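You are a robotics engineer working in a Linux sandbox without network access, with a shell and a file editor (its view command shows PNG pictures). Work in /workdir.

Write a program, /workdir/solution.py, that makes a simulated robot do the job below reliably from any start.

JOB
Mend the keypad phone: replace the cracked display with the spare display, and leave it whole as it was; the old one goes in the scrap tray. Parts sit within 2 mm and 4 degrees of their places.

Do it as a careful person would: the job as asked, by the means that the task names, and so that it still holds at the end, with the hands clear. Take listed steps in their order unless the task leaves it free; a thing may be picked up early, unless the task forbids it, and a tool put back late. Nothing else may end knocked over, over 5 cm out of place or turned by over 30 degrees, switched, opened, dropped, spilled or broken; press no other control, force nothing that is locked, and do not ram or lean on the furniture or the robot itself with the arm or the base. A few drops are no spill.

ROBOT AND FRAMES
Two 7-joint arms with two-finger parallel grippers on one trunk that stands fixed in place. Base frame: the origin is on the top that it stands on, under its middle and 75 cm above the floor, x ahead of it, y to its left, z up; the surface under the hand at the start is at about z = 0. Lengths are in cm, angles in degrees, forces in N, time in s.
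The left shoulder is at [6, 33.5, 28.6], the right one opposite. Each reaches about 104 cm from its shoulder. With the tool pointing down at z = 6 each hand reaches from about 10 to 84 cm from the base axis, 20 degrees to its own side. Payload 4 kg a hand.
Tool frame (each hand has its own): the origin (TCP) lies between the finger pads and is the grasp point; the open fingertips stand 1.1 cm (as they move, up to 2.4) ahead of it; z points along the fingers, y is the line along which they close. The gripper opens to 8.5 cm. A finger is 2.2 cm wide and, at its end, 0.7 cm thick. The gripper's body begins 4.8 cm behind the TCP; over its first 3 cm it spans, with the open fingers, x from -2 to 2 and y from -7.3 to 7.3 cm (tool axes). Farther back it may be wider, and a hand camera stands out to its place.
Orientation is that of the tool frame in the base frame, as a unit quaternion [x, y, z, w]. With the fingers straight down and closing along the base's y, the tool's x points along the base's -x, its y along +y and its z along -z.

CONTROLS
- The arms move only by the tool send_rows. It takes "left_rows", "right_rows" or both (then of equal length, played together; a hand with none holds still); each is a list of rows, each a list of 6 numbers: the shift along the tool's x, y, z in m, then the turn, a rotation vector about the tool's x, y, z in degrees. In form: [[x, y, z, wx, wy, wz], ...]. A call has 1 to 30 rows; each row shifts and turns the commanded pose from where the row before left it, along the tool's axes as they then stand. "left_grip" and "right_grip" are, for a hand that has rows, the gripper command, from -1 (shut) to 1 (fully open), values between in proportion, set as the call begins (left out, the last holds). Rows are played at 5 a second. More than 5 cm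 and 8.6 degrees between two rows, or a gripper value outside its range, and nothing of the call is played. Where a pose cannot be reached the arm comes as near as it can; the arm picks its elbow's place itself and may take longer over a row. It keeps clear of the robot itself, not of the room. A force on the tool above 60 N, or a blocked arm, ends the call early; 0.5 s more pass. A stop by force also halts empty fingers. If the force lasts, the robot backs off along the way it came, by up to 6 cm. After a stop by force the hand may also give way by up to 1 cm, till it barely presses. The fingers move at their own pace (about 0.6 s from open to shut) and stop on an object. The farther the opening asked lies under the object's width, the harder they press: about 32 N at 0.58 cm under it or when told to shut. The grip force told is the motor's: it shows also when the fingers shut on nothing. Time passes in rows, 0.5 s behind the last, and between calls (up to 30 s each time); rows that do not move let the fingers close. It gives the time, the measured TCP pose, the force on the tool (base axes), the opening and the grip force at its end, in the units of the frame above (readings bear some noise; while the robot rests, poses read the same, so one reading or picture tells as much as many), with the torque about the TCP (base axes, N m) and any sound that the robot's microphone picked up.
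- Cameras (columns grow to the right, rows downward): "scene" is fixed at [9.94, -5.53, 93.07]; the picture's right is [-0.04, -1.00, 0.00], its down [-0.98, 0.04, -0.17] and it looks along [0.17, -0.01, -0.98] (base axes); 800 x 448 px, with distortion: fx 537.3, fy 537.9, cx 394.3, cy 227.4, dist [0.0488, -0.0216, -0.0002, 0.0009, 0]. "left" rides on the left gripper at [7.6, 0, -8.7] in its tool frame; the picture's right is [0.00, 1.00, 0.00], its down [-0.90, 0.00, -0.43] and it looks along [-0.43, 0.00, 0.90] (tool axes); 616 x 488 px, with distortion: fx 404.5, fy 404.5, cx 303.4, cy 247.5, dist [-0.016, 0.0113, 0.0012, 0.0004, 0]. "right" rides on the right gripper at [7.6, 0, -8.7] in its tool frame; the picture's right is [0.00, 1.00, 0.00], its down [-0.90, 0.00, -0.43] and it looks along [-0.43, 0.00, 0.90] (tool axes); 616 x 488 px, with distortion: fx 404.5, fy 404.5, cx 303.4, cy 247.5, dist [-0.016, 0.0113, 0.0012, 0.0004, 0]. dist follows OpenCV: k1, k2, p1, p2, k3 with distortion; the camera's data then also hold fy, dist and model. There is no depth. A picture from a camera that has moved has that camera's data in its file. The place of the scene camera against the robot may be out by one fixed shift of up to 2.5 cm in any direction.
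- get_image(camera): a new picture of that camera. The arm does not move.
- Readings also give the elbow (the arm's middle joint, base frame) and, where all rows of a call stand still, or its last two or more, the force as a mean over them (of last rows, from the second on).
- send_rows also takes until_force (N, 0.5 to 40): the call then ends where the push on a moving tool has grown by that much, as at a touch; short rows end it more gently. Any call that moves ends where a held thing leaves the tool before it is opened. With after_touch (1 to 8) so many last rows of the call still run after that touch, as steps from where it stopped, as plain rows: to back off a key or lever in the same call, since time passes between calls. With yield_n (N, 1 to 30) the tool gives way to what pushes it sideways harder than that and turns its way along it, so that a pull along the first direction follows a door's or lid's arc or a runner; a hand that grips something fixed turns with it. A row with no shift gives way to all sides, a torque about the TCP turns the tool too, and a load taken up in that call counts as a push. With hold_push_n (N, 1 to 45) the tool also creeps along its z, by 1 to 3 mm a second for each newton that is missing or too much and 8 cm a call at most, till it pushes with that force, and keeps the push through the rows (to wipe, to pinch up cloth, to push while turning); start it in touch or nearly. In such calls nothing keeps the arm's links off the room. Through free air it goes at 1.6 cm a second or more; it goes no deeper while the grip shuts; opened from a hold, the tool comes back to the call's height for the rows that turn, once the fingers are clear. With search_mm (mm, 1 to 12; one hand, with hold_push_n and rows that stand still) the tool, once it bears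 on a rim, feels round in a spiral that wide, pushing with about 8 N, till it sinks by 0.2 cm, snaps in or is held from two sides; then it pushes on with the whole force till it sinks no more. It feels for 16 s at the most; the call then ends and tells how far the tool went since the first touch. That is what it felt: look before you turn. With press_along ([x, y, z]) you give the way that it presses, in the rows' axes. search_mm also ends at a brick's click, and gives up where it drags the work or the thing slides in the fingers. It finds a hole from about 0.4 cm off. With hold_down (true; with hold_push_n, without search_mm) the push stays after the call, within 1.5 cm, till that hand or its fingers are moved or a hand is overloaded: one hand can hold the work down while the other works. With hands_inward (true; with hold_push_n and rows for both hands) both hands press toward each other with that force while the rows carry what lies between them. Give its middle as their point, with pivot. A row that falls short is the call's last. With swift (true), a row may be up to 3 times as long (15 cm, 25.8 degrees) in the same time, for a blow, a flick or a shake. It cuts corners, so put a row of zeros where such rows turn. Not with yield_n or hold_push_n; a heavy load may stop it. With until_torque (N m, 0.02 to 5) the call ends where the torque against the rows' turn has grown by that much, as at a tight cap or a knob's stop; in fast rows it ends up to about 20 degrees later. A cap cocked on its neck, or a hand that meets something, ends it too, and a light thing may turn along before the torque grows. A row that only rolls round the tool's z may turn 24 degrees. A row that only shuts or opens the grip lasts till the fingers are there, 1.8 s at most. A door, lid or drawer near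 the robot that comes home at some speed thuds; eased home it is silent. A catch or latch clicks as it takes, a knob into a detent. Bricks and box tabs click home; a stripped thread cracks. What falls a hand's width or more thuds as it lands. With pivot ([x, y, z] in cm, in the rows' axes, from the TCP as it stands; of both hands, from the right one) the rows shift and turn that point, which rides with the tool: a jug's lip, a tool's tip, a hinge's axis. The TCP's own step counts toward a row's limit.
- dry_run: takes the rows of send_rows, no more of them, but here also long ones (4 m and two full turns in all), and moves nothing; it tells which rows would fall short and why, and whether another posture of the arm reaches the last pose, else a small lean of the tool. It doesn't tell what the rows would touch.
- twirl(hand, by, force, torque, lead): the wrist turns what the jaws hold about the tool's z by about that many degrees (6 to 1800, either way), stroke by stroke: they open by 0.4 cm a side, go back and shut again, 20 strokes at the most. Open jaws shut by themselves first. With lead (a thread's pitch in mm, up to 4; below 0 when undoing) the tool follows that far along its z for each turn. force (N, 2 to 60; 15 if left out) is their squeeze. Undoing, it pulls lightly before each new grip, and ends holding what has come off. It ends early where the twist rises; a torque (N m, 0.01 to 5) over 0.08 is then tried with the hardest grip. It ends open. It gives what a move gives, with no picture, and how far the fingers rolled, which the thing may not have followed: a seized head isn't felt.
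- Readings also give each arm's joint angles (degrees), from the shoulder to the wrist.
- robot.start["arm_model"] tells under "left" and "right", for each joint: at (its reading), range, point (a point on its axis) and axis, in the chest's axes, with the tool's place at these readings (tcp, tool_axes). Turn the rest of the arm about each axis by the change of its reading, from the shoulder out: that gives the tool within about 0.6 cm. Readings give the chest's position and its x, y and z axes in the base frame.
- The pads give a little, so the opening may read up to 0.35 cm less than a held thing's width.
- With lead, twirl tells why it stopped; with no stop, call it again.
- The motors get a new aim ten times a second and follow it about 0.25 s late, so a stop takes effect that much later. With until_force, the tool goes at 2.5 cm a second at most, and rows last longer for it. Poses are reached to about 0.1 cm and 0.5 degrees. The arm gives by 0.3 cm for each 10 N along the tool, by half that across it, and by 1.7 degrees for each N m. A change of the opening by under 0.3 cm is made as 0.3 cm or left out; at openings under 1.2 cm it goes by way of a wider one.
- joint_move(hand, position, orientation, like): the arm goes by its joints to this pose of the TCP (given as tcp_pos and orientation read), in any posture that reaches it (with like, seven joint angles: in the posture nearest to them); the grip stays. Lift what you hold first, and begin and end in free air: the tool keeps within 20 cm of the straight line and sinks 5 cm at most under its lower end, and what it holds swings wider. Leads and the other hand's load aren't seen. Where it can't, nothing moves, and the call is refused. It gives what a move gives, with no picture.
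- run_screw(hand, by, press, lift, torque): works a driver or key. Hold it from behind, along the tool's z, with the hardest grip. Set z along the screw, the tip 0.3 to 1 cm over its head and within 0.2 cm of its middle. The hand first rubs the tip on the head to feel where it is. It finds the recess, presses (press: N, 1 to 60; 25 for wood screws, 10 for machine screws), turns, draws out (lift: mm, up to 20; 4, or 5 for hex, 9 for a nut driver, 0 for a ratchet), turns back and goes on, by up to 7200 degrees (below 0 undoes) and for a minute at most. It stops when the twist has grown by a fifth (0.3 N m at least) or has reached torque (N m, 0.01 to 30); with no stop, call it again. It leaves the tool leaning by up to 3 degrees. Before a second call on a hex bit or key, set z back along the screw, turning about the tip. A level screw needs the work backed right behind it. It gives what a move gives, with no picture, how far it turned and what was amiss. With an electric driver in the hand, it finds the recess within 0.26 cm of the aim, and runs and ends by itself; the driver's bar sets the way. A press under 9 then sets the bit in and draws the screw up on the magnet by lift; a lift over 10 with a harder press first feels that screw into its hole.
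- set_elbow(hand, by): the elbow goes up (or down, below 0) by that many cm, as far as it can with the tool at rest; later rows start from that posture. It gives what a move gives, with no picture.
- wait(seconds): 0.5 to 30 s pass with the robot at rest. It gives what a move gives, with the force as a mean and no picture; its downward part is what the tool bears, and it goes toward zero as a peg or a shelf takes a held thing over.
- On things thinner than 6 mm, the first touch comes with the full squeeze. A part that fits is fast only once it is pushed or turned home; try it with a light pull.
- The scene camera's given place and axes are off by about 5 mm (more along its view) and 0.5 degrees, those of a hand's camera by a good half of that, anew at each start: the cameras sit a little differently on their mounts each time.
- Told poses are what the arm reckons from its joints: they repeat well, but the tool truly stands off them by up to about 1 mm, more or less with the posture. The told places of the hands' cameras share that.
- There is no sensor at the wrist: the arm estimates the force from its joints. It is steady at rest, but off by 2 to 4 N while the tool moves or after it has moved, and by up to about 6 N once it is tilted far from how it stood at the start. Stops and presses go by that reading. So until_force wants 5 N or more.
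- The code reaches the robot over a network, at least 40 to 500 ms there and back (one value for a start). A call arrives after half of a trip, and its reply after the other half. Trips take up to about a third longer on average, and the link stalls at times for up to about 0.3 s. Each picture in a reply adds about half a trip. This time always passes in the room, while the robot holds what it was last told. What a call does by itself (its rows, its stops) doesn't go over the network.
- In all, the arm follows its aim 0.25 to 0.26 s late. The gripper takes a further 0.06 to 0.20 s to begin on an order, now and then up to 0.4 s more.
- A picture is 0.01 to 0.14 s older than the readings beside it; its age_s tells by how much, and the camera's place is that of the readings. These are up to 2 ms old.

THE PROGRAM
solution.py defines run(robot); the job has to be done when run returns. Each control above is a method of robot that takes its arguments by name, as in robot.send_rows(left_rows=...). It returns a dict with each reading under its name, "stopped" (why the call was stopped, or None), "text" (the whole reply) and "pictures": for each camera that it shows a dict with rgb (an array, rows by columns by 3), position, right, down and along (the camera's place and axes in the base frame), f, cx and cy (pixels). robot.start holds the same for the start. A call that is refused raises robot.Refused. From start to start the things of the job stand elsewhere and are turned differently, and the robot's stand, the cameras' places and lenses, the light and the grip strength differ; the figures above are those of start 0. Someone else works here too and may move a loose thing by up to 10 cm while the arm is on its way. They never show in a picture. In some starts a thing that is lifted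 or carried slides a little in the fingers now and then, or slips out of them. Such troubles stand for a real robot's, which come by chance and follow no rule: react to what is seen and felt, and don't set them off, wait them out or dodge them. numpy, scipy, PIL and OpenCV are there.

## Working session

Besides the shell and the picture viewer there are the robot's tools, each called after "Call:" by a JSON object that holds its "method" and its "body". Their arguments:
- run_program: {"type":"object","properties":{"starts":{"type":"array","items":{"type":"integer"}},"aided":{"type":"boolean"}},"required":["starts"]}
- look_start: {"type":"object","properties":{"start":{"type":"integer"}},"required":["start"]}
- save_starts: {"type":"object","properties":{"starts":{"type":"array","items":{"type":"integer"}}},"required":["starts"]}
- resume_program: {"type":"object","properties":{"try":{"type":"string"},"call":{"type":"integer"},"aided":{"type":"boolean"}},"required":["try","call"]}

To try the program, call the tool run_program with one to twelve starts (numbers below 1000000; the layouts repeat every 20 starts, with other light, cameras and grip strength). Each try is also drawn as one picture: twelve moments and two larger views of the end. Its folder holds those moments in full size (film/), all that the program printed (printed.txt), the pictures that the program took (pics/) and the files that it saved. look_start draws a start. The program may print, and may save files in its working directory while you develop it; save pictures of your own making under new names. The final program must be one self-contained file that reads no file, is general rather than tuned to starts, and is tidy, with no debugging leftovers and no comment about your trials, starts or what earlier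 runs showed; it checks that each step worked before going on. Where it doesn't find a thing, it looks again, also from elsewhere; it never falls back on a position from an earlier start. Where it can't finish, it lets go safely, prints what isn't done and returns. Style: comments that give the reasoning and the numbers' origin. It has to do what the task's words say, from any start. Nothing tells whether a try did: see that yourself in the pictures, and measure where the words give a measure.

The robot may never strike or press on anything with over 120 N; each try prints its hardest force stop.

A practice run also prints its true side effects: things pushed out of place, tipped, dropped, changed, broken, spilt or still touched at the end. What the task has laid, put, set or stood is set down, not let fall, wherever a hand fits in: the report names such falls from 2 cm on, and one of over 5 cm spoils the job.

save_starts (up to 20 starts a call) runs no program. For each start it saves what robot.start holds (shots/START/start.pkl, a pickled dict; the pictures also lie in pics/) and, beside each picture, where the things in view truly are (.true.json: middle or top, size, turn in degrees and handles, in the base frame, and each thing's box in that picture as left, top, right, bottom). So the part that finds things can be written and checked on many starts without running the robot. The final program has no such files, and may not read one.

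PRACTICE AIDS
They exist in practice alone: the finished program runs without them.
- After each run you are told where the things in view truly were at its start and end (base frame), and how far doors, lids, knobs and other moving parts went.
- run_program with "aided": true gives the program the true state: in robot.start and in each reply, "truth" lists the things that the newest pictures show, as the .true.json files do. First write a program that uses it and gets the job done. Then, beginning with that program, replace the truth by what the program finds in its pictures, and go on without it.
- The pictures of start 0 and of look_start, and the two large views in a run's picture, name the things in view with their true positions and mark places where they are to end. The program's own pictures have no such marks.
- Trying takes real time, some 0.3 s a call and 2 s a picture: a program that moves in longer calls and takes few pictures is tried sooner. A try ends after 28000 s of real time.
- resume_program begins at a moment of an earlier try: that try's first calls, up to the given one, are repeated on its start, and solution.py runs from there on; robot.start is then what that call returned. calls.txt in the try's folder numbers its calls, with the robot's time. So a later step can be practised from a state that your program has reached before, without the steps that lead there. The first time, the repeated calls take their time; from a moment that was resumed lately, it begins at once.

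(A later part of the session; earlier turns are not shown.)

```bash
cd /workdir; ls; ls dev; wc -l src/*; cat dev/build.sh; cat dev/xres.py
```

```text
__pycache__
dev
pics
runs
shots
solution.py
src
start0
ba.py
ba2.py
bezbench.py
build.sh
cal.pkl
dbg.py
e1.py
e10.py
e11.py
e12.py
e13.py
e14.py
e2.py
e3.py
e4.py
e5.py
e6.py
e7.py
e8.py
e9.py
ed.py
endcheck.py
f1.py
f2.py
f3.py
f4.py
f5.py
f6.py
f7.py
f8.py
final_036.py
final_040.py
final_048.py
final_050.py
final_051.py
g1.py
g2.py
g3.py
g4.py
g5.py
g6.py
geo.py
h1.py
h2.py
i1.py
i2.py
i3.py
layouts.pkl
lib0.py
lib1.py
mont.py
par.json
r1.py
resume.py
sh.py
use.py
v.py
x1.py
x2.py
x3.py
xdrop.py
xres.py
   73 src/a_head.py
   73 src/b_models.py
  128 src/c_things.py
  281 src/d_view.py
  175 src/e_hand.py
  589 src/f_job.py
 1319 total
#!/bin/bash
cd /workdir
if [ "$1" = final ]; then cat src/[a-z]_*.py | grep -v '#D$' > solution.py; else cat src/[a-z]_*.py dev/dbg.py $1 > solution.py; fi
python3 -m py_compile solution.py && wc -l solution.py
# ---- experiment: go on from the middle of a drop run; XS gives the state
def run(robot):
    try:
        robot.start['pictures']=dict(robot.start.get('pictures') or {},**robot.get_image(camera='left')['pictures'])
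        robot.start['pictures'].update(robot.get_image(camera='right')['pictures'])
        robot=Spy(robot); job=Job(robot)
        P=lambda x,y,z,a=0: shift(x,y,z)@turn(z=a)
        job.phone=P(*XS['phone'],1.95); job.mat=P(*XS['mat'][:2],.3,XS['mat'][2]); job.tray=P(*XS['tray'][:2],2.2,XS['tray'][2])
        for p in job.stack+[job.cracked]:
            p.pose,p.sure=job.phone@p.seat,True
            if p.name in XS:
                p.state,q=XS[p.name]; p.heights=np.zeros(4)
                if q: p.pose=P(*q)
                p.sure=p.state!='astray'
        job.ready_hand()
        steps=list(job.steps())
        class J:
            def __new__(c,r): return job
        first=XS['step']; job.steps=lambda:[(n,(f if i>=first-1 else lambda:None)) for i,(n,f) in enumerate(steps)][:XS.get('last',99)]
        globals()['Job']=J
        _run(robot)
    except Exception: traceback.print_exc(file=__import__('sys').stdout)
    open('log.txt','w').write('\n'.join(LOG)+'\n')
    for r in REC: r['free']=np.packbits(r['free'])
    pickle.dump(REC,open('rec.pkl','wb'))
```

```bash
cd /workdir; cat src/f_job.py
```

```text
# ------------------------------------------------------------------ the job

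class Grip:
    """A way to take a part: its width there, the opening that goes round it, how far under its top
    the fingertips go, and where.  Endwise, the fingers close along the part's length."""

    def __init__(self, width, opening, depth, place=(0, 0), endwise=False):
        self.width, self.opening, self.depth, self.endwise = width, opening, depth, endwise
        self.pose = shift(*place, tip_reach(width) - depth) @ turn(z=90 * endwise) @ DOWN    # the tool's, on the part


class Part:
    def __init__(self, name, model, seat, play, grips, presser=None, accept=anything):
        self.name, self.model = name, model
        self.held_model = model                     # its looks in the grip
        self.accept = accept                        # tells it from its look-alike
        self.other_face = None                      # model and test for its underside, if that may lie up
        self.seat = shift(seat[0], 0, seat[1])      # its pose on the board
        self.play = play                            # how far to a side it can lie on its seat
        self.grips, self.grip = grips, grips[0]     # the first fits its seat; the others serve where a side is blocked
        self.presser = presser                      # if it snaps on: the opening that puts a fingertip on each side
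        self.pose, self.sure = None, False          # where it was last, and whether it should still be there
        self.state = "seated"                       # or "stowed", "scrapped", or "astray" from its grip till then
        self.heights = None                         # of its corners over the seat, as first seen in the phone
        self.misses = 0                             # failed grips in a row

    def swap_faces(self):
        (self.model, self.accept), self.other_face = self.other_face, (self.model, self.accept)
        self.held_model = self.model

    def room(self, pose, endwise=False):
        """Its outline at a pose, with half of the gap that a finger needs to either side, or the whole at its ends."""
        return outline(pose, self.model.length / 2 + (1.3 if endwise else 0.3), self.model.width / 2 + 0.7)

    def offset(self, pose):
        """For a pose in the phone's frame: its worst corner's sideways miss of the seat, and each corner's height."""
        corners = self.model.corners()[1::2]
        errors = carry(inverse(self.seat) @ pose, corners) - corners
        return abs(errors[:, :2]).max(), errors[:, 2]


CRACKED = 0.03          # cracks cover about a tenth of the broken screen
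PROUD = 0.065           # a part on its seat's rim stands 1 mm high, one that has not snapped 1.4 mm
BOARD_HEIGHT = 1.95     # over the table
CARRY, HOVER = 3.3, 4.2     # the phone's keys, the highest things about, are 2.7 high; a fall from here is short
ATTEMPTS = 12
# Points on the table to look at, one after the other, for a thing that is not where it was.
OUTLOOKS = [(28, 0), (26, 18), (26, -20), (38, 10), (38, -16), (16, 8), (16, -12), (30, 32)]


class Job:
    def __init__(self, robot):
        self.sounds = []            # since the last part was gripped
        self.left, self.right = Hand(robot, "left", self.sounds), Hand(robot, "right", self.sounds)
        self.hand = self.left       # the one at work
        # The keypad is held by its keys, just above its thin base; the displays at their very foot,
        # since the rounded fingertips ride over an edge that they overlap by less than 2 mm.  Where a side
        # is blocked, the two frames are taken by one bar: end to end, the bezel would tip over its tongue.
        self.cover = Part("cover", COVER, (0, 0.639), 0.11, presser=4.2,
                          grips=[Grip(5.0, 6.0, 0.62)] + [Grip(0.55, 1.55, 0.62, (-1.9, y)) for y in (-2.21, 2.21)]
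                          + [Grip(0.85, 1.85, 0.62, (-5.37, 0), endwise=True)])
        self.keypad = Part("keypad", KEYPAD, (-2.63, 0.746), 0.065,
                           grips=[Grip(3.7, 4.7, 0.36), Grip(4.5, 5.3, 0.36, endwise=True)])
        self.bezel = Part("bezel", BEZEL, (2.696, 0.443), 0.09, presser=3.3, accept=is_bezel,
                          grips=[Grip(4.3, 5.1, 0.42)] + [Grip(0.58, 1.58, 0.42, (0.1, y)) for y in (-1.88, 1.88)]
                          + [Grip(0.54, 1.54, 0.42, (2.25, 0), endwise=True)])
        self.cracked = Part("cracked display", DISPLAY, (2.68, 0.42), 0.06,
                            grips=[Grip(3.6, 4.15, 0.52), Grip(4.4, 5.2, 0.42, endwise=True)],
                            accept=lambda view, pose: crack_share(view, pose) > CRACKED)
        self.spare = Part("spare display", DISPLAY, (2.68, 0.42), 0.06,
                          grips=[Grip(3.6, 4.4, 0.42), Grip(4.4, 5.2, 0.42, endwise=True)],
                          accept=lambda view, pose: crack_share(view, pose) < CRACKED)
        self.cracked.other_face = DISPLAY_BACK, is_display_back     # scrap may go into the tray either side up
        self.spare.state = "stowed"
        self.stack = [self.spare, self.bezel, self.keypad, self.cover]      # the mended phone, from the bottom
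        self.phone = self.mat = self.tray = None
        self.table = 0.0
        self.overviews = []     # pictures from high up, to tell bare places by
        self.taken = []         # places that turned out not to be free

    def steps(self):
        """Each step starts from however things are, and does nothing more where it is done already."""
        yield "find the phone, the mat and the tray", self.get_ready
        for part in self.stack[:0:-1]:
            yield f"take off the {part.name}", lambda part=part: self.take_off(part)
        yield "put the cracked display in the scrap tray", self.scrap
        for part in self.stack:
            yield f"fit the {part.name}", lambda part=part: self.put_in(part)

    def waiting(self):
        return [part for part in self.stack if part.state == "stowed"]

    # ---- looking

    def ready_hand(self):
        """Looking for things wants an empty hand whose camera's place is known."""
        if self.hand.load:
            self.stow()
        mounts = []
        for point in [] if self.hand.calibrated else OUTLOOKS:
            mount = self.hand.seen_mount(self.overview(point, 32))
            if mount is not None:
                for other in mounts:
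                    if apart(mount, other)[0] < 0.08:       # two pictures agree on it
                        self.hand.mount, self.hand.calibrated = (mount + other) / 2, True
                        return
                mounts.append(mount)
        if not self.hand.calibrated:
            raise Trouble("the fingers can't be made out")

    def choose_hand(self, pose):
        """The left hand does all that it can, so that one camera sees a part before and after.  The right
        one takes over close to the left shoulder, far from it, and past the left wrist's stop at -50 degrees."""
        hand = self.left if self.left.in_ring(pose) and yaw_of(pose) > -50 else self.right
        if hand is not self.hand:
            note("  CHANGE HANDS")  #D
            self.withdraw()
            self.hand.park()
            self.hand = hand
            hand.enter()
            self.ready_hand()

    def overview(self, point, distance):
        """A picture of a point on the table from that far above, or from as near to there as is easy to reach."""
        # The camera is 7.6 short of the TCP and 8.7 over it; at 17 degrees the point shows above the fingers.
        # Beyond x = 38 stands the leaflet.
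        hand = self.hand
        target = shift(min(point[0] + 7.6 - 0.3 * distance, 38), point[1], self.table + distance - 8.7) @ DOWN
        hand.rise(self.table + 8)
        with suppress(Trouble):     # by the other arm's foot it ends short; the picture from there will do
            hand.go(shift(*-hand.out_of_ring(target, 26, 61)) @ target, within=1, width=OPEN)
        self.overviews.append(hand.look())
        return self.overviews[-1]

    def seek(self, name, model, near, tops, accept=anything, **options):
        """Look for a thing: round where it was, from two heights, and then all over the table."""
        self.ready_hand()
        looks = [] if near is None else [(near[:2, 3], 19, 11, GOOD_MATCH), (near[:2, 3], 30, 18, SURE_MATCH)]
        # The leaflet, which shows the same parts, stands at x = 42 to 50; nothing real is behind its foot.
        farthest = 45 if near is None else max(45, near[0, 3] + 3)
        swing = 90 if model is DISPLAY_BACK else 180    # a plain rectangle is taken the way round that suits the wrist

        def likely(view, pose):
            return (-0.7 < pose[2, 3] - self.table < 5 and tilt_of(pose) < 50 and pose[0, 3] < farthest
                    and accept(view, pose))

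        for point, distance, radius, least in looks + [(point, 32, 20, SURE_MATCH) for point in OUTLOOKS]:
            pose = find(self.overview(point, distance), model, shift(*point, self.table), radius, swing,
                        rises=tops, accept=likely, least=least, **options)
            if pose is not None:
                return pose
        raise Trouble(f"the {name} is nowhere to be seen")

    def seek_part(self, part):
        # From afar, the keypad can pass for a cracked display and the bezel for its back.
        others = [other.pose for other in self.waiting() if part is self.cracked]

        def accept(view, pose):
            return part.accept(view, pose) and all(apart(pose, other)[0] > 1.5 for other in others)

        # It may lie on the table or the mat, on the ribs or the fixture's plate, or on the phone.
        tops = part.model.height + np.array([0.15, 1.05, 2.1])
        try:
            pose = self.seek(part.name, part.model, part.pose, tops, accept)
            if part is self.bezel:      # from afar its tongue hardly shows, so it can seem turned
                pose = self.seek(part.name, part.model, pose, tops, accept)
        except Trouble:
            if part.other_face and part.state == "astray":      # it may have turned over as it fell
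                part.swap_faces()
            raise
        if part.misses and apart(pose, part.pose)[0] > 2:       # it was moved; the grips were not at fault
            part.misses = 0
        part.pose, part.sure = pose, True

    def seek_level(self, name, model, near):
        """A big flat thing seen in part can be mistaken, so it gets a second look from right above."""
        rough = self.seek(name, model, near, [model.height], spread=LEVEL, sight=0.25)
        return levelled(self.seek(name, model, rough, [model.height], spread=LEVEL, sight=0.5))

    def hover(self, part):
        return max(self.table + HOVER, carry(part.pose, part.model.corners())[:, 2].max() + 1)

    def flat_if_possible(self, view, part, pose):
        """Beside another thing's edge, a part that lies flat on the table or the mat can seem to lean, higher up."""
        if tilt_of(pose) < 3:
            return pose
        least = max(0.85, Fit(view, part.model, pose, LOOSE, (2,)).match - 0.03)
        sightline = pose[:3, 3] - view.camera[:3, 3]
        for ground in (0, MAT.height):
            drop = self.table + ground + part.model.height - pose[2, 3]
            sunk = levelled(shift(*sightline * drop / sightline[2]) @ pose)
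            fit = max((Fit(view, part.model, sunk @ shift(x, y), (1, 1, 0.05, 0.5, 0.5, 3), (3, 2, 2))
                       for x in (-0.15, 0, 0.15) for y in (-0.15, 0, 0.15)), key=lambda fit: fit.match)
            note("    flat?", show(fit.pose), round(fit.match, 2), least)  #D
            if fit.match > least:
                return fit.pose
        return pose

    def locate(self, part):
        """Bring an open hand over a part and measure where it lies; gives the picture."""
        self.ready_hand()
        for _ in range(5):
            if not part.sure:
                self.seek_part(part)
            self.choose_hand(part.pose)
            self.hand.travel(levelled(part.pose) @ part.grip.pose, self.hover(part), part.grip.opening)
            view = self.hand.look()
            pose = find(view, part.model, part.pose, 2.0, 15, accept=part.accept)
            part.sure = pose is not None
            if part.sure:
                pose = self.flat_if_possible(view, part, pose)
                distance, angle = apart(pose, part.pose)
                part.pose = pose
                note("  located", part.name, show(pose), truth=part.name)  #D
                if distance < 0.6 and angle < 5:
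                    return view
        raise Trouble(f"the {part.name} can't be made out from close by")

    def watch_load(self, needed=True):
        """Measure how the held part lies in the fingers now; gives the picture."""
        hand, part = self.hand, self.hand.load
        view = hand.look()
        part.pose = hand.tool @ hand.hold
        pose = find(view, part.held_model, part.pose, 0.9, 6, sight=0.35)
        if pose is None:
            pose = find(view, part.held_model, part.pose, 3.0, 30, rises=(0, -0.8))
        if pose is not None:
            hand.hold, part.pose = inverse(hand.tool) @ pose, pose
        elif needed:        # setting it down by touch can do without
            raise Trouble(f"the {part.name} can't be made out in the fingers")
        note("  hold", show(hand.grip.pose @ hand.hold), hand.width, "UNSEEN" * (pose is None), truth=part.name)  #D
        return view

    def watch_phone(self, view, part):
        """Measure the phone in the picture that shows a part over it; gives the part's offset from its seat.

        The phone has a few mm of play in its fixture, so only the phone's own features will do."""
        for near, far, right, left in part.model.solids:
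            view.hide(carry(part.pose, block((near, far), (right, left), (-part.model.height / 2, 0))))
        under = [other for other in (self.bezel, self.keypad) if other.state == "seated" and other is not part]
        model = draw_board(pads=self.keypad not in under)
        for other in under:
            model.add(other.model, other.seat)
        pose = find(view, model, levelled(self.phone), 0.7, 3, LEVEL, sight=0.15)
        if pose is None:
            raise Trouble(f"the phone can't be made out under the {part.name}")
        self.phone = pose
        note("  on phone", show(inverse(part.seat) @ inverse(pose) @ part.pose), "phone", show(pose))  #D
        return part.offset(inverse(pose) @ part.pose)

    def check_seat(self, part):
        """Look at a part that lies loose; gives its miss of the seat and how far its highest corner stands proud."""
        view = self.locate(part)
        if apart(part.pose, self.phone @ part.seat)[0] > 1:
            return np.inf, np.inf
        miss, heights = self.watch_phone(view, part)
        note("  CHECK", part.name, round(miss, 3), heights - part.heights)  #D
        return miss, (heights - part.heights).max()

    # ---- picking up and setting down
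< truncated lines 261-302 >
...arget @ shift(z=-grip.depth - 0.4), step=1.0, within=0.15)
        hand.move(target @ shift(z=deeper), step=0.12, touch=TOUCH)
        note("  at grip", part.grips.index(grip), aside, deeper, show(inverse(target) @ hand.tool), bool(hand.stopped), hand.force)  #D
        if grip.depth + (inverse(target) @ hand.tool)[2, 3] < 0.25:
            self.taken.append(outline(part.pose, 1, 1))
            part.misses += part.misses % 2      # no second try of this grip
            raise Trouble(f"a finger landed on something beside the {part.name}")
        hand.grip = grip
        hand.set_width(max(grip.width - 0.75, 0))       # 0.6 under its width gives the full squeeze
        note("  gripped", hand.width, hand.squeeze, hand.force)  #D
        if not hand.grips() or hand.width > grip.width + 0.3:
            if part.state != "astray":      # too high, they ride over the part; too deep, they catch what is under it
                hand.depth_fix = np.clip(hand.depth_fix + (-0.08 if hand.grips() else 0.08), -0.16, 0.16)
            hand.set_width(grip.opening)
            raise Trouble(f"the fingers closed badly on the {part.name}")
        hand.load, hand.hold = part, inverse(hand.tool) @ part.pose
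        part.state, part.misses = "astray", 0
        self.sounds.clear()
        if part.pose[2, 3] < self.table + 1:
            self.slide_clear(PLATE, self.phone)
            self.slide_clear(TRAY, self.tray)
        hand.move(shift(z=1.0) @ hand.aim, step=0.25)       # slowly: a snapped part lets go with a jerk
        hand.rise(self.table + CARRY)
        if part is self.keypad:
            part.held_model = draw_squeezed_keypad(hand.squeeze, grip.endwise)
        self.watch_load(needed=False)

    def slide_clear(self, thing, pose):
        """Draw the held part away from the plate (it stands on feet) or the tray (it has a lip) by the shortest way."""
        hand = self.hand
        corners = carry(inverse(pose) @ hand.tool @ hand.hold, hand.load.model.corners())[:, :2]
        signs = np.sign(corners.mean(axis=0))
        depths = np.array([thing.length, thing.width]) / 2 + 0.5 - (corners * signs).min(axis=0)
        axis = depths.argmin()
        if 0 < depths[axis] < 3:    # any farther in, it lies in the tray
            way = pose[:2, axis] * signs[axis] * depths[axis]
            hand.move(shift(*way, 0.1) @ hand.aim, step=0.2, touch=2 * TOUCH)

    def fetch(self, part):
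        if self.hand.load is not part:
            view = self.locate(part)
            if part.heights is None:        # the fit's own errors, up to 0.8 mm, are the same when it is put back
                part.heights = self.watch_phone(view, part)[1].clip(-0.08, 0.08)
                if part is self.cracked:
                    self.spare.heights = part.heights
                note("  first heights", part.heights)  #D
            self.pick(part)

    def release(self):
        part, self.hand.load = self.hand.load, None
        part.pose, part.sure = self.hand.tool @ self.hand.hold, True
        self.hand.set_width(self.hand.grip.opening)

    def lower(self, target):
        """Lower the hand till its load rests; tells whether that was at the target's height."""
        hand = self.hand
        ground = carry(target @ hand.hold, hand.load.model.corners())[:, 2].min()
        first = hand.lifted(target, ground)     # fingertips that stand out under the load may land first
        touched = hand.move(shift(z=0.5) @ first, step=0.4, touch=TOUCH)
        # Stretched out, the arm gives by about 0.5 before it feels the touch.
        touched = touched or hand.move(shift(z=-1.0) @ target, step=0.12, touch=TOUCH)
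        note("  lowered", touched, show(inverse(target) @ hand.tool), hand.force)  #D
        return touched and target[2, 3] - 0.3 < hand.tool[2, 3] < first[2, 3] + 0.3

    def free_place(self, part):
        """Where a part can wait: on the mat if there is room in reach, or else on the table by the phone."""
        hand = self.hand
        # The ribs take three parts side by side; a short part lies across two ribs.
        rib_x = RIBS[1] if part is self.cover else (RIBS[1] + RIBS[2]) / 2
        grounds = [self.mat @ shift(rib_x, y, RIB_HEIGHT) for y in (5.2, -6.6, -0.9)]
        grounds += [self.mat @ shift(-6.6, y) for y in (5, 1.6)]    # the flat, clear of the spare's stand
        on_mat = len(grounds)
        level = shift(*self.phone[:2, 3], self.table) @ turn(z=yaw_of(self.phone))
        grounds += sorted((level @ shift(x, y) for x in range(-12, 9) for y in range(-20, 25)),
                          key=lambda pose: apart(pose, level)[0])
        # An open finger reaches 0.8 beyond a part's room; the phone may lie a few mm off the middle of its plate.
        blocked = [PLATE.outline(level, 1.3), TRAY.outline(self.tray, 1.2)] + self.taken
        blocked += [other.room(other.pose) for other in self.stack + [self.cracked] if other is not part]
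        for wary in (True, False):      # failing a place that was seen to be bare, the touch on the way down will tell
            for index, ground in enumerate(grounds):
                place, room = ground @ shift(z=part.model.height), part.room(ground, hand.grip.endwise)
                if (not any(overlap(room, other) for other in blocked)
                        and (index < on_mat or not wary or any(
                            is_bare(view, ground, part.model.length / 2 + 0.5, part.model.width / 2 + 1.2)
                            for view in self.overviews))
                        and hand.in_ring(place) and hand.reaches(place @ inverse(hand.hold))):
                    return place
        raise Trouble(f"there is no free place for the {part.name}")

    def stow(self):
        """Set the held part down, away from the phone, and see where it lies."""
        hand, part = self.hand, self.hand.load
        place = self.free_place(part)
        hand.travel(place @ inverse(hand.hold), self.table + CARRY)
        self.watch_load(needed=False)       # it may have slid on the way
        hand.travel(place @ inverse(hand.hold), self.table + CARRY)
        if not self.lower(place @ inverse(hand.hold)):
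            self.taken.append(outline(place, 1, 1))
            raise Trouble(f"the place for the {part.name} was not as expected")
        self.release()
        self.locate(part)
        part.state = "stowed"

    # ---- the steps

    def get_ready(self):
        if self.phone is not None:
            return
        # The hands start close over the standing leaflet (26.5 high): up first, then back.
        self.right.rise(33)
        self.right.park()
        self.left.rise(33)
        self.left.enter()
        self.seek_part(self.cover)
        self.mat = self.seek_level("parts mat", MAT, None)
        self.spare.pose = self.mat @ shift(-5.5, -4.5)      # the mat's stand for a spare part
        self.seek_part(self.spare)
        self.tray = self.seek_level("scrap tray", TRAY, None)
        self.locate(self.cover)
        self.phone = levelled(self.cover.pose) @ inverse(self.cover.seat)
        self.table = self.phone[2, 3] - BOARD_HEIGHT
        for part in (self.keypad, self.bezel, self.cracked):
            part.pose, part.sure = self.phone @ part.seat, True
        note("mat", show(self.mat), "tray", show(self.tray), "spare", show(self.spare.pose), "table", self.table)  #D

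    def take_off(self, part):
        if part.state == "stowed" and not part.sure:
            self.locate(part)
            if overlap(part.model.outline(part.pose), PLATE.outline(self.phone)):
                part.state = "astray"
        if part.state != "stowed":
            self.fetch(part)
            self.stow()

    def check_tray(self):
        """Find the tray anew; tells whether the cracked display lies in it, at least two thirds in sight."""
        self.tray = self.seek_level("scrap tray", TRAY, self.tray)
        note("  area in tray", area_in_tray(self.overviews[-1], self.tray))  #D
        if self.cracked.state != "seated" and area_in_tray(self.overviews[-1], self.tray) > 11:
            self.cracked.state = "scrapped"
        return self.cracked.state == "scrapped"

    def scrap(self):
        part = self.cracked
        if self.check_tray():
            return
        self.fetch(part)
        for _ in range(4):
            self.hand.travel(self.tray_target(), self.table + CARRY)
            tray = find(self.watch_load(needed=False), TRAY, self.tray, 11, 90, LEVEL, sight=0.2)
            if tray is None:
                raise Trouble("the scrap tray is not where it was")
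            shifted, self.tray = apart(tray, self.tray)[0], levelled(tray)
            if shifted < 1:
                break
        if not self.lower(self.tray_target()):
            raise Trouble("the display did not come to rest on the tray's floor")
        self.release()
        if not self.check_tray():
            raise Trouble("the cracked display is not in the tray")

    def tray_target(self):
        """The tool's pose that has the held part on the tray's floor, 0.4 over the table."""
        hand = self.hand
        # Half turned along the arm, the hand keeps its camera clear of the other arm's foot.  Where the tray
        # is too far or too near, it leans, so that the wrist (33 up the tool) stays within easy reach.
        x, y = self.tray[:2, 3] - hand.shoulder
        lean_x, lean_y = np.degrees(hand.out_of_ring(self.tray, 27, 66) / 33)
        place = shift(*self.tray[:2, 3], -10) @ turn(lean_y, -lean_x) @ turn(z=np.degrees(np.arctan2(y, x)) / 2)
        return hand.lifted(place @ inverse(hand.hold), self.table + 0.4)

    def put_in(self, part):
        """Bring a part onto its seat, from wherever it is, and see that it sits as low as at first."""
        def sits():     # after a snap the picture only has to rule out a gross fault
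            return miss < part.play + 0.04 and proud < (2 * PROUD if part.presser and self.snapped() else PROUD)

        for other in self.stack[:self.stack.index(part):-1]:
            self.take_off(other)
        miss, proud = (np.inf, np.inf) if self.hand.load is part else self.check_seat(part)
        if not sits():
            if self.hand.load is not part:
                self.pick(part)
            self.insert(part)
            miss, proud = self.check_seat(part)
        for force in (24, 32) if part.presser else ():
            if miss < part.play + 0.04 and proud < 0.3 and not self.snapped():
                self.press(part, force)
                miss, proud = self.check_seat(part)
        if not sits():
            raise Trouble(f"the {part.name} is not down on its seat")
        part.state = "seated"
        if part is self.keypad:     # it serves as a mark for the cover, wherever in its play it has come to lie
            lies = inverse(self.phone) @ part.pose
            part.seat = shift(*lies[:2, 3], part.seat[2, 3]) @ turn(z=yaw_of(lies))

    def snapped(self):
        return any("snap" in sound for sound in self.sounds)

    def insert(self, part):
        """Set the held part into its seat, and let go."""
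        hand = self.hand

        def over_seat(height):
            return self.phone @ part.seat @ shift(z=height) @ inverse(hand.hold)

        def check_hold():
            slid = part.grip.pose @ hand.hold
            if (hand.grip is not part.grip or apart(slid, np.eye(4))[1] > 7
                    or abs(slid[0, 3]) > 0.25 * part.model.length or abs(slid[2, 3]) > 0.25):
                self.stow()
                raise Trouble(f"the {part.name} needs a new grip")

        check_hold()
        hand.travel(over_seat(0), self.table + CARRY)
        self.watch_phone(self.watch_load(), part)
        check_hold()
        for attempt in range(8):
            hand.move(over_seat(0.7), step=0.4, touch=8)
            if attempt == 0:
                self.watch_phone(self.watch_load(), part)
                hand.move(over_seat(0.6), touch=8)
            # On a slow way straight down the arm keeps to its line within about 0.2 mm.
            hand.move(over_seat(-0.6), step=0.1, touch=TOUCH)
            miss, heights = self.watch_phone(self.watch_load(), part)
            note("  TOUCH", part.name, round(miss, 3), heights, bool(hand.stopped))  #D
            # A snap part rests 1.5 mm high.  Beside a display, the fingertips land first, on its seat's rim.
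            if miss < 0.8 * part.play + 0.004 * attempt and heights.mean() < (0.55 if part is self.spare else 0.27):
                break
        else:
            raise Trouble(f"the {part.name} won't go onto its seat")
        if part.presser:
            hand.move(shift(z=-1.4) @ hand.aim, step=0.1, touch=24 if part is self.cover else 18)
            note("  pushed", show(inverse(self.phone @ part.seat) @ hand.tool @ hand.hold))  #D
        self.release()

    def press(self, part, force):
        """Press a part home with a fingertip on each of its sides."""
        hand = self.hand
        top = levelled(part.pose) @ shift(z=tip_reach(part.presser)) @ DOWN
        hand.go(shift(z=0.6) @ top, step=1.0, width=part.presser)
        hand.move(shift(z=-2.0) @ top, step=0.1, touch=force)
        note("  pressed", force, show(inverse(self.phone @ part.seat) @ hand.tool @ shift(z=tip_reach(hand.width)) @ DOWN))  #D

    # ---- the end

    def put_away(self):
        if self.hand.load:
            self.stow()

    def let_go(self):
        """The last resort for a part that is still held: straight down till it rests."""
        if self.hand.load:
            self.hand.move(shift(z=-6) @ self.hand.aim, step=0.15, touch=TOUCH)
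            self.release()

    def withdraw(self):
        self.hand.rise(self.table + 8)
        self.hand.enter()


def run(robot):
    job = Job(robot)
    steps = list(job.steps())
    done, failures = 0, [0] * len(steps)
    while done < len(steps) and max(failures) < ATTEMPTS:
        name, step = steps[done]
        note("STEP", name)  #D
        try:
            step()
            done += 1
        except Trouble as trouble:
            print(f"{name}: {trouble}")
            failures[done] += 1
            if failures[done] % 3 == 0 and done > 0:    # the fault may lie with the part underneath,
                done -= 1
                for part in job.waiting():              # or with one that has got into the way
                    part.sure = False
    for step in (job.put_away, job.let_go, job.withdraw):
        try:
            step()
        except Trouble as trouble:
            print(f"at the end: {trouble}")
    if done < len(steps):
        print(f"Not done: gave up trying to {steps[failures.index(ATTEMPTS)][0]}.")
        print("Not in the phone:", ", ".join(part.name for part in job.stack if part.state != "seated") or "nothing")
        print("The cracked display is", "in" if job.cracked.state == "scrapped" else "not in", "the scrap tray.")
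    else:
        print("The phone is whole again with the spare display, and the cracked one is in the scrap tray.")
```

```bash
cd /workdir; sed -n 255,305p src/f_job.py; cat src/e_hand.py
```

```text
            return np.inf, np.inf
        miss, heights = self.watch_phone(view, part)
        note("  CHECK", part.name, round(miss, 3), heights - part.heights)  #D
        return miss, (heights - part.heights).max()

    # ---- picking up and setting down

    def hindered(self, part, grip):
        """Whether a finger would come down on another thing, or on the ground beside a part that leans."""
        tool = part.pose @ grip.pose
        # A finger is 2.2 wide and about 1.1 thick; at the height of the tray's rim it is 0.7 thicker.
        fingers = [outline(tool @ shift(y=side * (grip.opening / 2 + 0.55)), 1.2, 0.55) for side in (-1, 1)]
        things = [TRAY.outline(self.tray, 0.7)]
        things += [other.model.outline(other.pose) for other in self.waiting()]
        if part.pose[2, 3] < self.table + PLATE.height + 0.2:
            things.append(PLATE.outline(self.phone))
        # Its tip lands up to 1.1 from the part's side, and has to get 0.3 under the part's top.
        return (part.model.height - 1.1 * abs(tool[2, 1]) < 0.3
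                or any(overlap(finger, thing) for finger in fingers for thing in things))

    def plan_grip(self, part):
        """The grip to try next, and how far aside and how much deeper than usual; each grip gets two tries in turn."""
        grips = part.grips[:1] if part.state == "seated" else part.grips
        if part.state == "astray":      # having fallen, it may lean on something or lie against it
            grips = sorted(grips, key=lambda grip: self.hindered(part, grip))
        rounds, index = divmod(part.misses // 2, len(grips))
        aside = (0, 0, -0.9, 0.9)[rounds % 4] * (grips[index].width > 1)
        deeper = self.hand.depth_fix
        # A thin part is gripped down to what it fell on, unless that is another part, which would come along.
        if part.state == "astray" and part.model.height < 0.5:
            if any(overlap(outline(part.pose, 1, 1), other.model.outline(other.pose)) for other in self.waiting()):
                deeper -= 0 if part.misses % 2 else 0.1
            else:
                deeper += 0.8 if rounds or part.misses % 2 else 0.12
        return grips[index], aside, deeper

    def pick(self, part):
        """Grip a part that has just been located, and lift it."""
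        hand = self.hand
        grip, aside, deeper = self.plan_grip(part)
        part.misses += 1
        # Small tilts are the fit's noise.
        target = (part.pose if tilt_of(part.pose) > 3 else levelled(part.pose)) @ grip.pose @ shift(aside)
        if grip.endwise and hand is self.right:     # each wrist turns farther one way
            target = target @ turn(z=180)
        if grip is not part.grip:
            hand.travel(target, self.hover(part), grip.opening)
        hand.go(target @ shift(z=-grip.depth - 0.4), step=1.0, within=0.15)
        hand.move(target @ shift(z=deeper), step=0.12, touch=TOUCH)
        note("  at grip", part.grips.index(grip), aside, deeper, show(inverse(target) @ hand.tool), bool(hand.stopped), hand.force)  #D
        if grip.depth + (inverse(target) @ hand.tool)[2, 3] < 0.25:
# ------------------------------------------------------------------ the hand

class Trouble(Exception):
    """A step went wrong; another attempt may put it right."""


DOWN = turn(y=180)      # fingers straight down, closing along y, the camera on the robot's side
OPEN = 8.5
TOUCH = 6.0             # the arm's force reading is off by up to 4 N while it moves
ELBOW_OUT = [-50, 35, -90, 115, 35, 70, 130]    # the right arm's joints in a posture that reaches the whole work


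def tip_reach(width):
    """How far the fingertips stand ahead of the TCP at an opening (measured by touching the table)."""
    return np.interp(width, [0, 2, 3.6, 4.2, 5, 6, 7, OPEN], [2.44, 2.44, 2.32, 2.25, 2.11, 1.92, 1.66, 1.1])


def apart(a, b):
    """The distance and the angle between two poses."""
    between = inverse(a) @ b
    return np.linalg.norm(between[:3, 3]), np.linalg.norm(angles(between))


class Hand:
    def __init__(self, robot, side, sounds):
        self.robot, self.side = robot, side
        self.sounds = sounds    # what the microphone picks up during its moves goes onto this list
        self.outward = 1 if side == "left" else -1
        self.shoulder = np.array([6.0, 33.5 * self.outward])
        self.load = None        # the part that it holds
        self.grip = None        # the way it took that part
        self.hold = None        # and the part's pose in the tool frame
        self.read(robot.start)
        self.aim = self.tool    # the commanded pose, from which the next rows go on
        self.mount = inverse(self.tool) @ View(robot.start["pictures"][side]).camera
        self.calibrated = False
        self.depth_fix = 0.0    # its grips go that much deeper: the camera's height may still be 1 mm off

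    def read(self, reply):
        self.tool = shift(*reply[self.side + "_tcp_pos"])
        self.tool[:3, :3] = Rotation.from_quat(reply[self.side + "_orientation"]).as_matrix()
        self.width = reply[self.side + "_grip_width"]
        self.squeeze = reply[self.side + "_finger_force"]
        self.force = np.array(reply[self.side + "_ft_force"])  #D
        self.sounds += [line for line in reply["text"].splitlines() if line.startswith("heard")]
        self.stopped = reply["stopped"] or ""
        if self.stopped:
            self.aim = self.tool
        if self.load and not self.grips():
            part, self.load = self.load, None
            part.pose, part.sure = self.tool @ self.hold, False
            raise Trouble(f"the {part.name} slipped out of the fingers")

    def grips(self):
        """Empty fingers close on to the opening asked, and stop pressing."""
        return self.squeeze > 5 and self.width > self.grip.width - 0.4

    def send(self, rows, **options):
        try:
            self.read(self.robot.send_rows(**{self.side + "_rows": rows}, **options))
        except self.robot.Refused as refusal:
            raise Trouble(f"a move was refused: {refusal}")

    def rows(self, target, step):
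        """A straight way to a target; a row may go 5 cm and 8.6 degrees."""
        way = inverse(self.aim) @ target
        distance, angle = apart(self.aim, target)
        count = max(1, int(np.ceil(distance / step)), int(np.ceil(angle / 8)))
        spin = angles(way) / count
        return [[*map(float, carry(turn(*(-i * spin)), way[:3, 3]) / count / 100), *map(float, spin)]
                for i in range(count)]

    def move(self, target, step=4.0, touch=None, width=None):
        """One go toward a target; with touch, it ends at that much added force.  Tells if it was stopped."""
        options = {} if touch is None else {"until_force": touch}
        if width is not None:
            options[self.side + "_grip"] = 2 * width / OPEN - 1
        dbg = show(inverse(self.aim) @ target)  #D
        rows, self.aim = self.rows(target, step), target
        for first in range(0, len(rows), 30):
            self.send(rows[first:first + 30], **options)
            note("      mv", dbg, "err", show(inverse(target) @ self.tool), self.force, "STOP" * bool(self.stopped))  #D
            if self.stopped:
                note("    stopped:", self.stopped[-70:], self.tool[:3, 3], self.force) if "as much" not in self.stopped else 0  #D
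                return True
        # The arm ends up to 0.6 mm and 0.25 degrees off its aim, differently each time; correcting
        # all of that would only make it hunt.  Where it ends far off, the aim has been set back to it.
        distance, angle = apart(target, self.tool)
        way, share = inverse(target) @ self.tool, 1.0 if distance > 0.2 or angle > 1 else 0.3
        self.aim = target @ shift(*(share * way[:3, 3])) @ turn(*(share * angles(way)))
        return False

    def go(self, target, step=4.0, within=0.3, width=None):
        """Move through free air and make sure of arriving."""
        for _ in range(4):
            stopped = self.move(target, step, width=width)
            distance, angle = apart(self.tool, target)
            if distance < within and angle < 2:
                return
            if stopped and "left the tool" not in self.stopped:
                break
        if distance > 0.4 or angle > 2:
            raise Trouble(f"the hand ended {distance:.1f} cm and {angle:.0f} degrees short of its aim")

    def set_width(self, width):
        self.send([[0.0] * 6], **{self.side + "_grip": 2 * width / OPEN - 1})

    def out_of_ring(self, pose, nearest, farthest):
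        """The level way by which a pose lies outside a ring round the shoulder."""
        way = pose[:2, 3] - self.shoulder
        return way * (1 - np.clip(np.linalg.norm(way), nearest, farthest) / np.linalg.norm(way))

    def in_ring(self, pose):
        """Upright and near the table, the hand gets to within 23 to 69.5 of its shoulder; 1 is kept in hand."""
        return not self.out_of_ring(pose, 24, 68.5).any()

    def reaches(self, target):
        try:
            return "every row" in self.robot.dry_run(**{self.side + "_rows": self.rows(target, 4.0)[:30]})["text"]
        except self.robot.Refused:
            return False

    def lifted(self, pose, floor, width=OPEN):
        """A tool pose, raised as far as needed for the fingertips and the load to be above a floor."""
        width = min(width, self.width)
        points = block((-1.1, 1.1), (-width / 2 - 0.7, width / 2 + 0.7), [tip_reach(width)])
        if self.load:
            points = np.vstack([points, carry(self.hold, self.load.model.corners())])
        return shift(z=max(0.0, floor - carry(pose, points)[:, 2].min())) @ pose

    def rise(self, floor, width=OPEN, step=4.0):
        above = self.lifted(self.tool, floor, width)
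        if apart(self.tool, above)[0] > 0.15:
            self.go(above, step)

    def travel(self, target, floor, width=None):
        """Up, then across to a target (or to above it), keeping over a floor; the opening changes on the way."""
        narrowest = OPEN if width is None else width
        self.rise(floor, narrowest)
        self.go(self.lifted(target, floor, narrowest), width=width)

    def enter(self):
        """To a place high over the work, from where the way to either is clear of the own shoulder."""
        self.go(shift(30, 10 * self.outward, 28) @ DOWN, within=1)

    def park(self):
        """The arms don't avoid each other, so the idle one waits far out on its own side."""
        place = shift(28, 52 * self.outward, 38) @ turn(z=40 * self.outward) @ DOWN
        self.go(place, within=1)
        if self.side == "right":    # it may stand with its elbow in and its wrist wound up, with little way left
            with suppress(self.robot.Refused):
                self.read(self.robot.joint_move(hand=self.side, position=place[:3, 3].tolist(), like=ELBOW_OUT,
                                                orientation=Rotation.from_matrix(place[:3, :3]).as_quat().tolist()))
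                self.aim = self.tool

    def look(self):
        picture = self.robot.get_image(camera=self.side)["pictures"][self.side]
        view = View(picture, self.tool @ self.mount)
        tip, half = tip_reach(self.width), self.width / 2
        for side in (-1, 1):        # the pads, and the links behind them
            view.hide(carry(self.tool, block((-1.13, 1.13), side * (half + np.array([0, 0.8])), (tip, tip - 3.8))))
            view.hide(carry(self.tool, np.vstack([
                block((-0.8, 0.8), side * (half + np.array([0.3, 1.6])), [tip - 1]),
                block((-1.7, 1.1), side * (half + np.array([0.3, 3.2])), [tip - 6])])))
        note(view=view, hand=self)  #D
        return view

    def seen_mount(self, view):
        """The camera sits up to 9 mm off its told place.  A picture of the open fingers tells where."""
        view = View(view.picture, view.camera)
        fit = Fit(view, FINGERS, self.tool, (0.5, 0.5, 0.5, 0.6, 0.3, 0.6), (36, 24, 16, 10, 6, 4, 3, 2))
        note("  calibrate", show(inverse(self.tool) @ fit.pose), round(fit.match, 2))  #D
        return inverse(fit.pose) @ view.camera if fit.match > 0.4 else None
```

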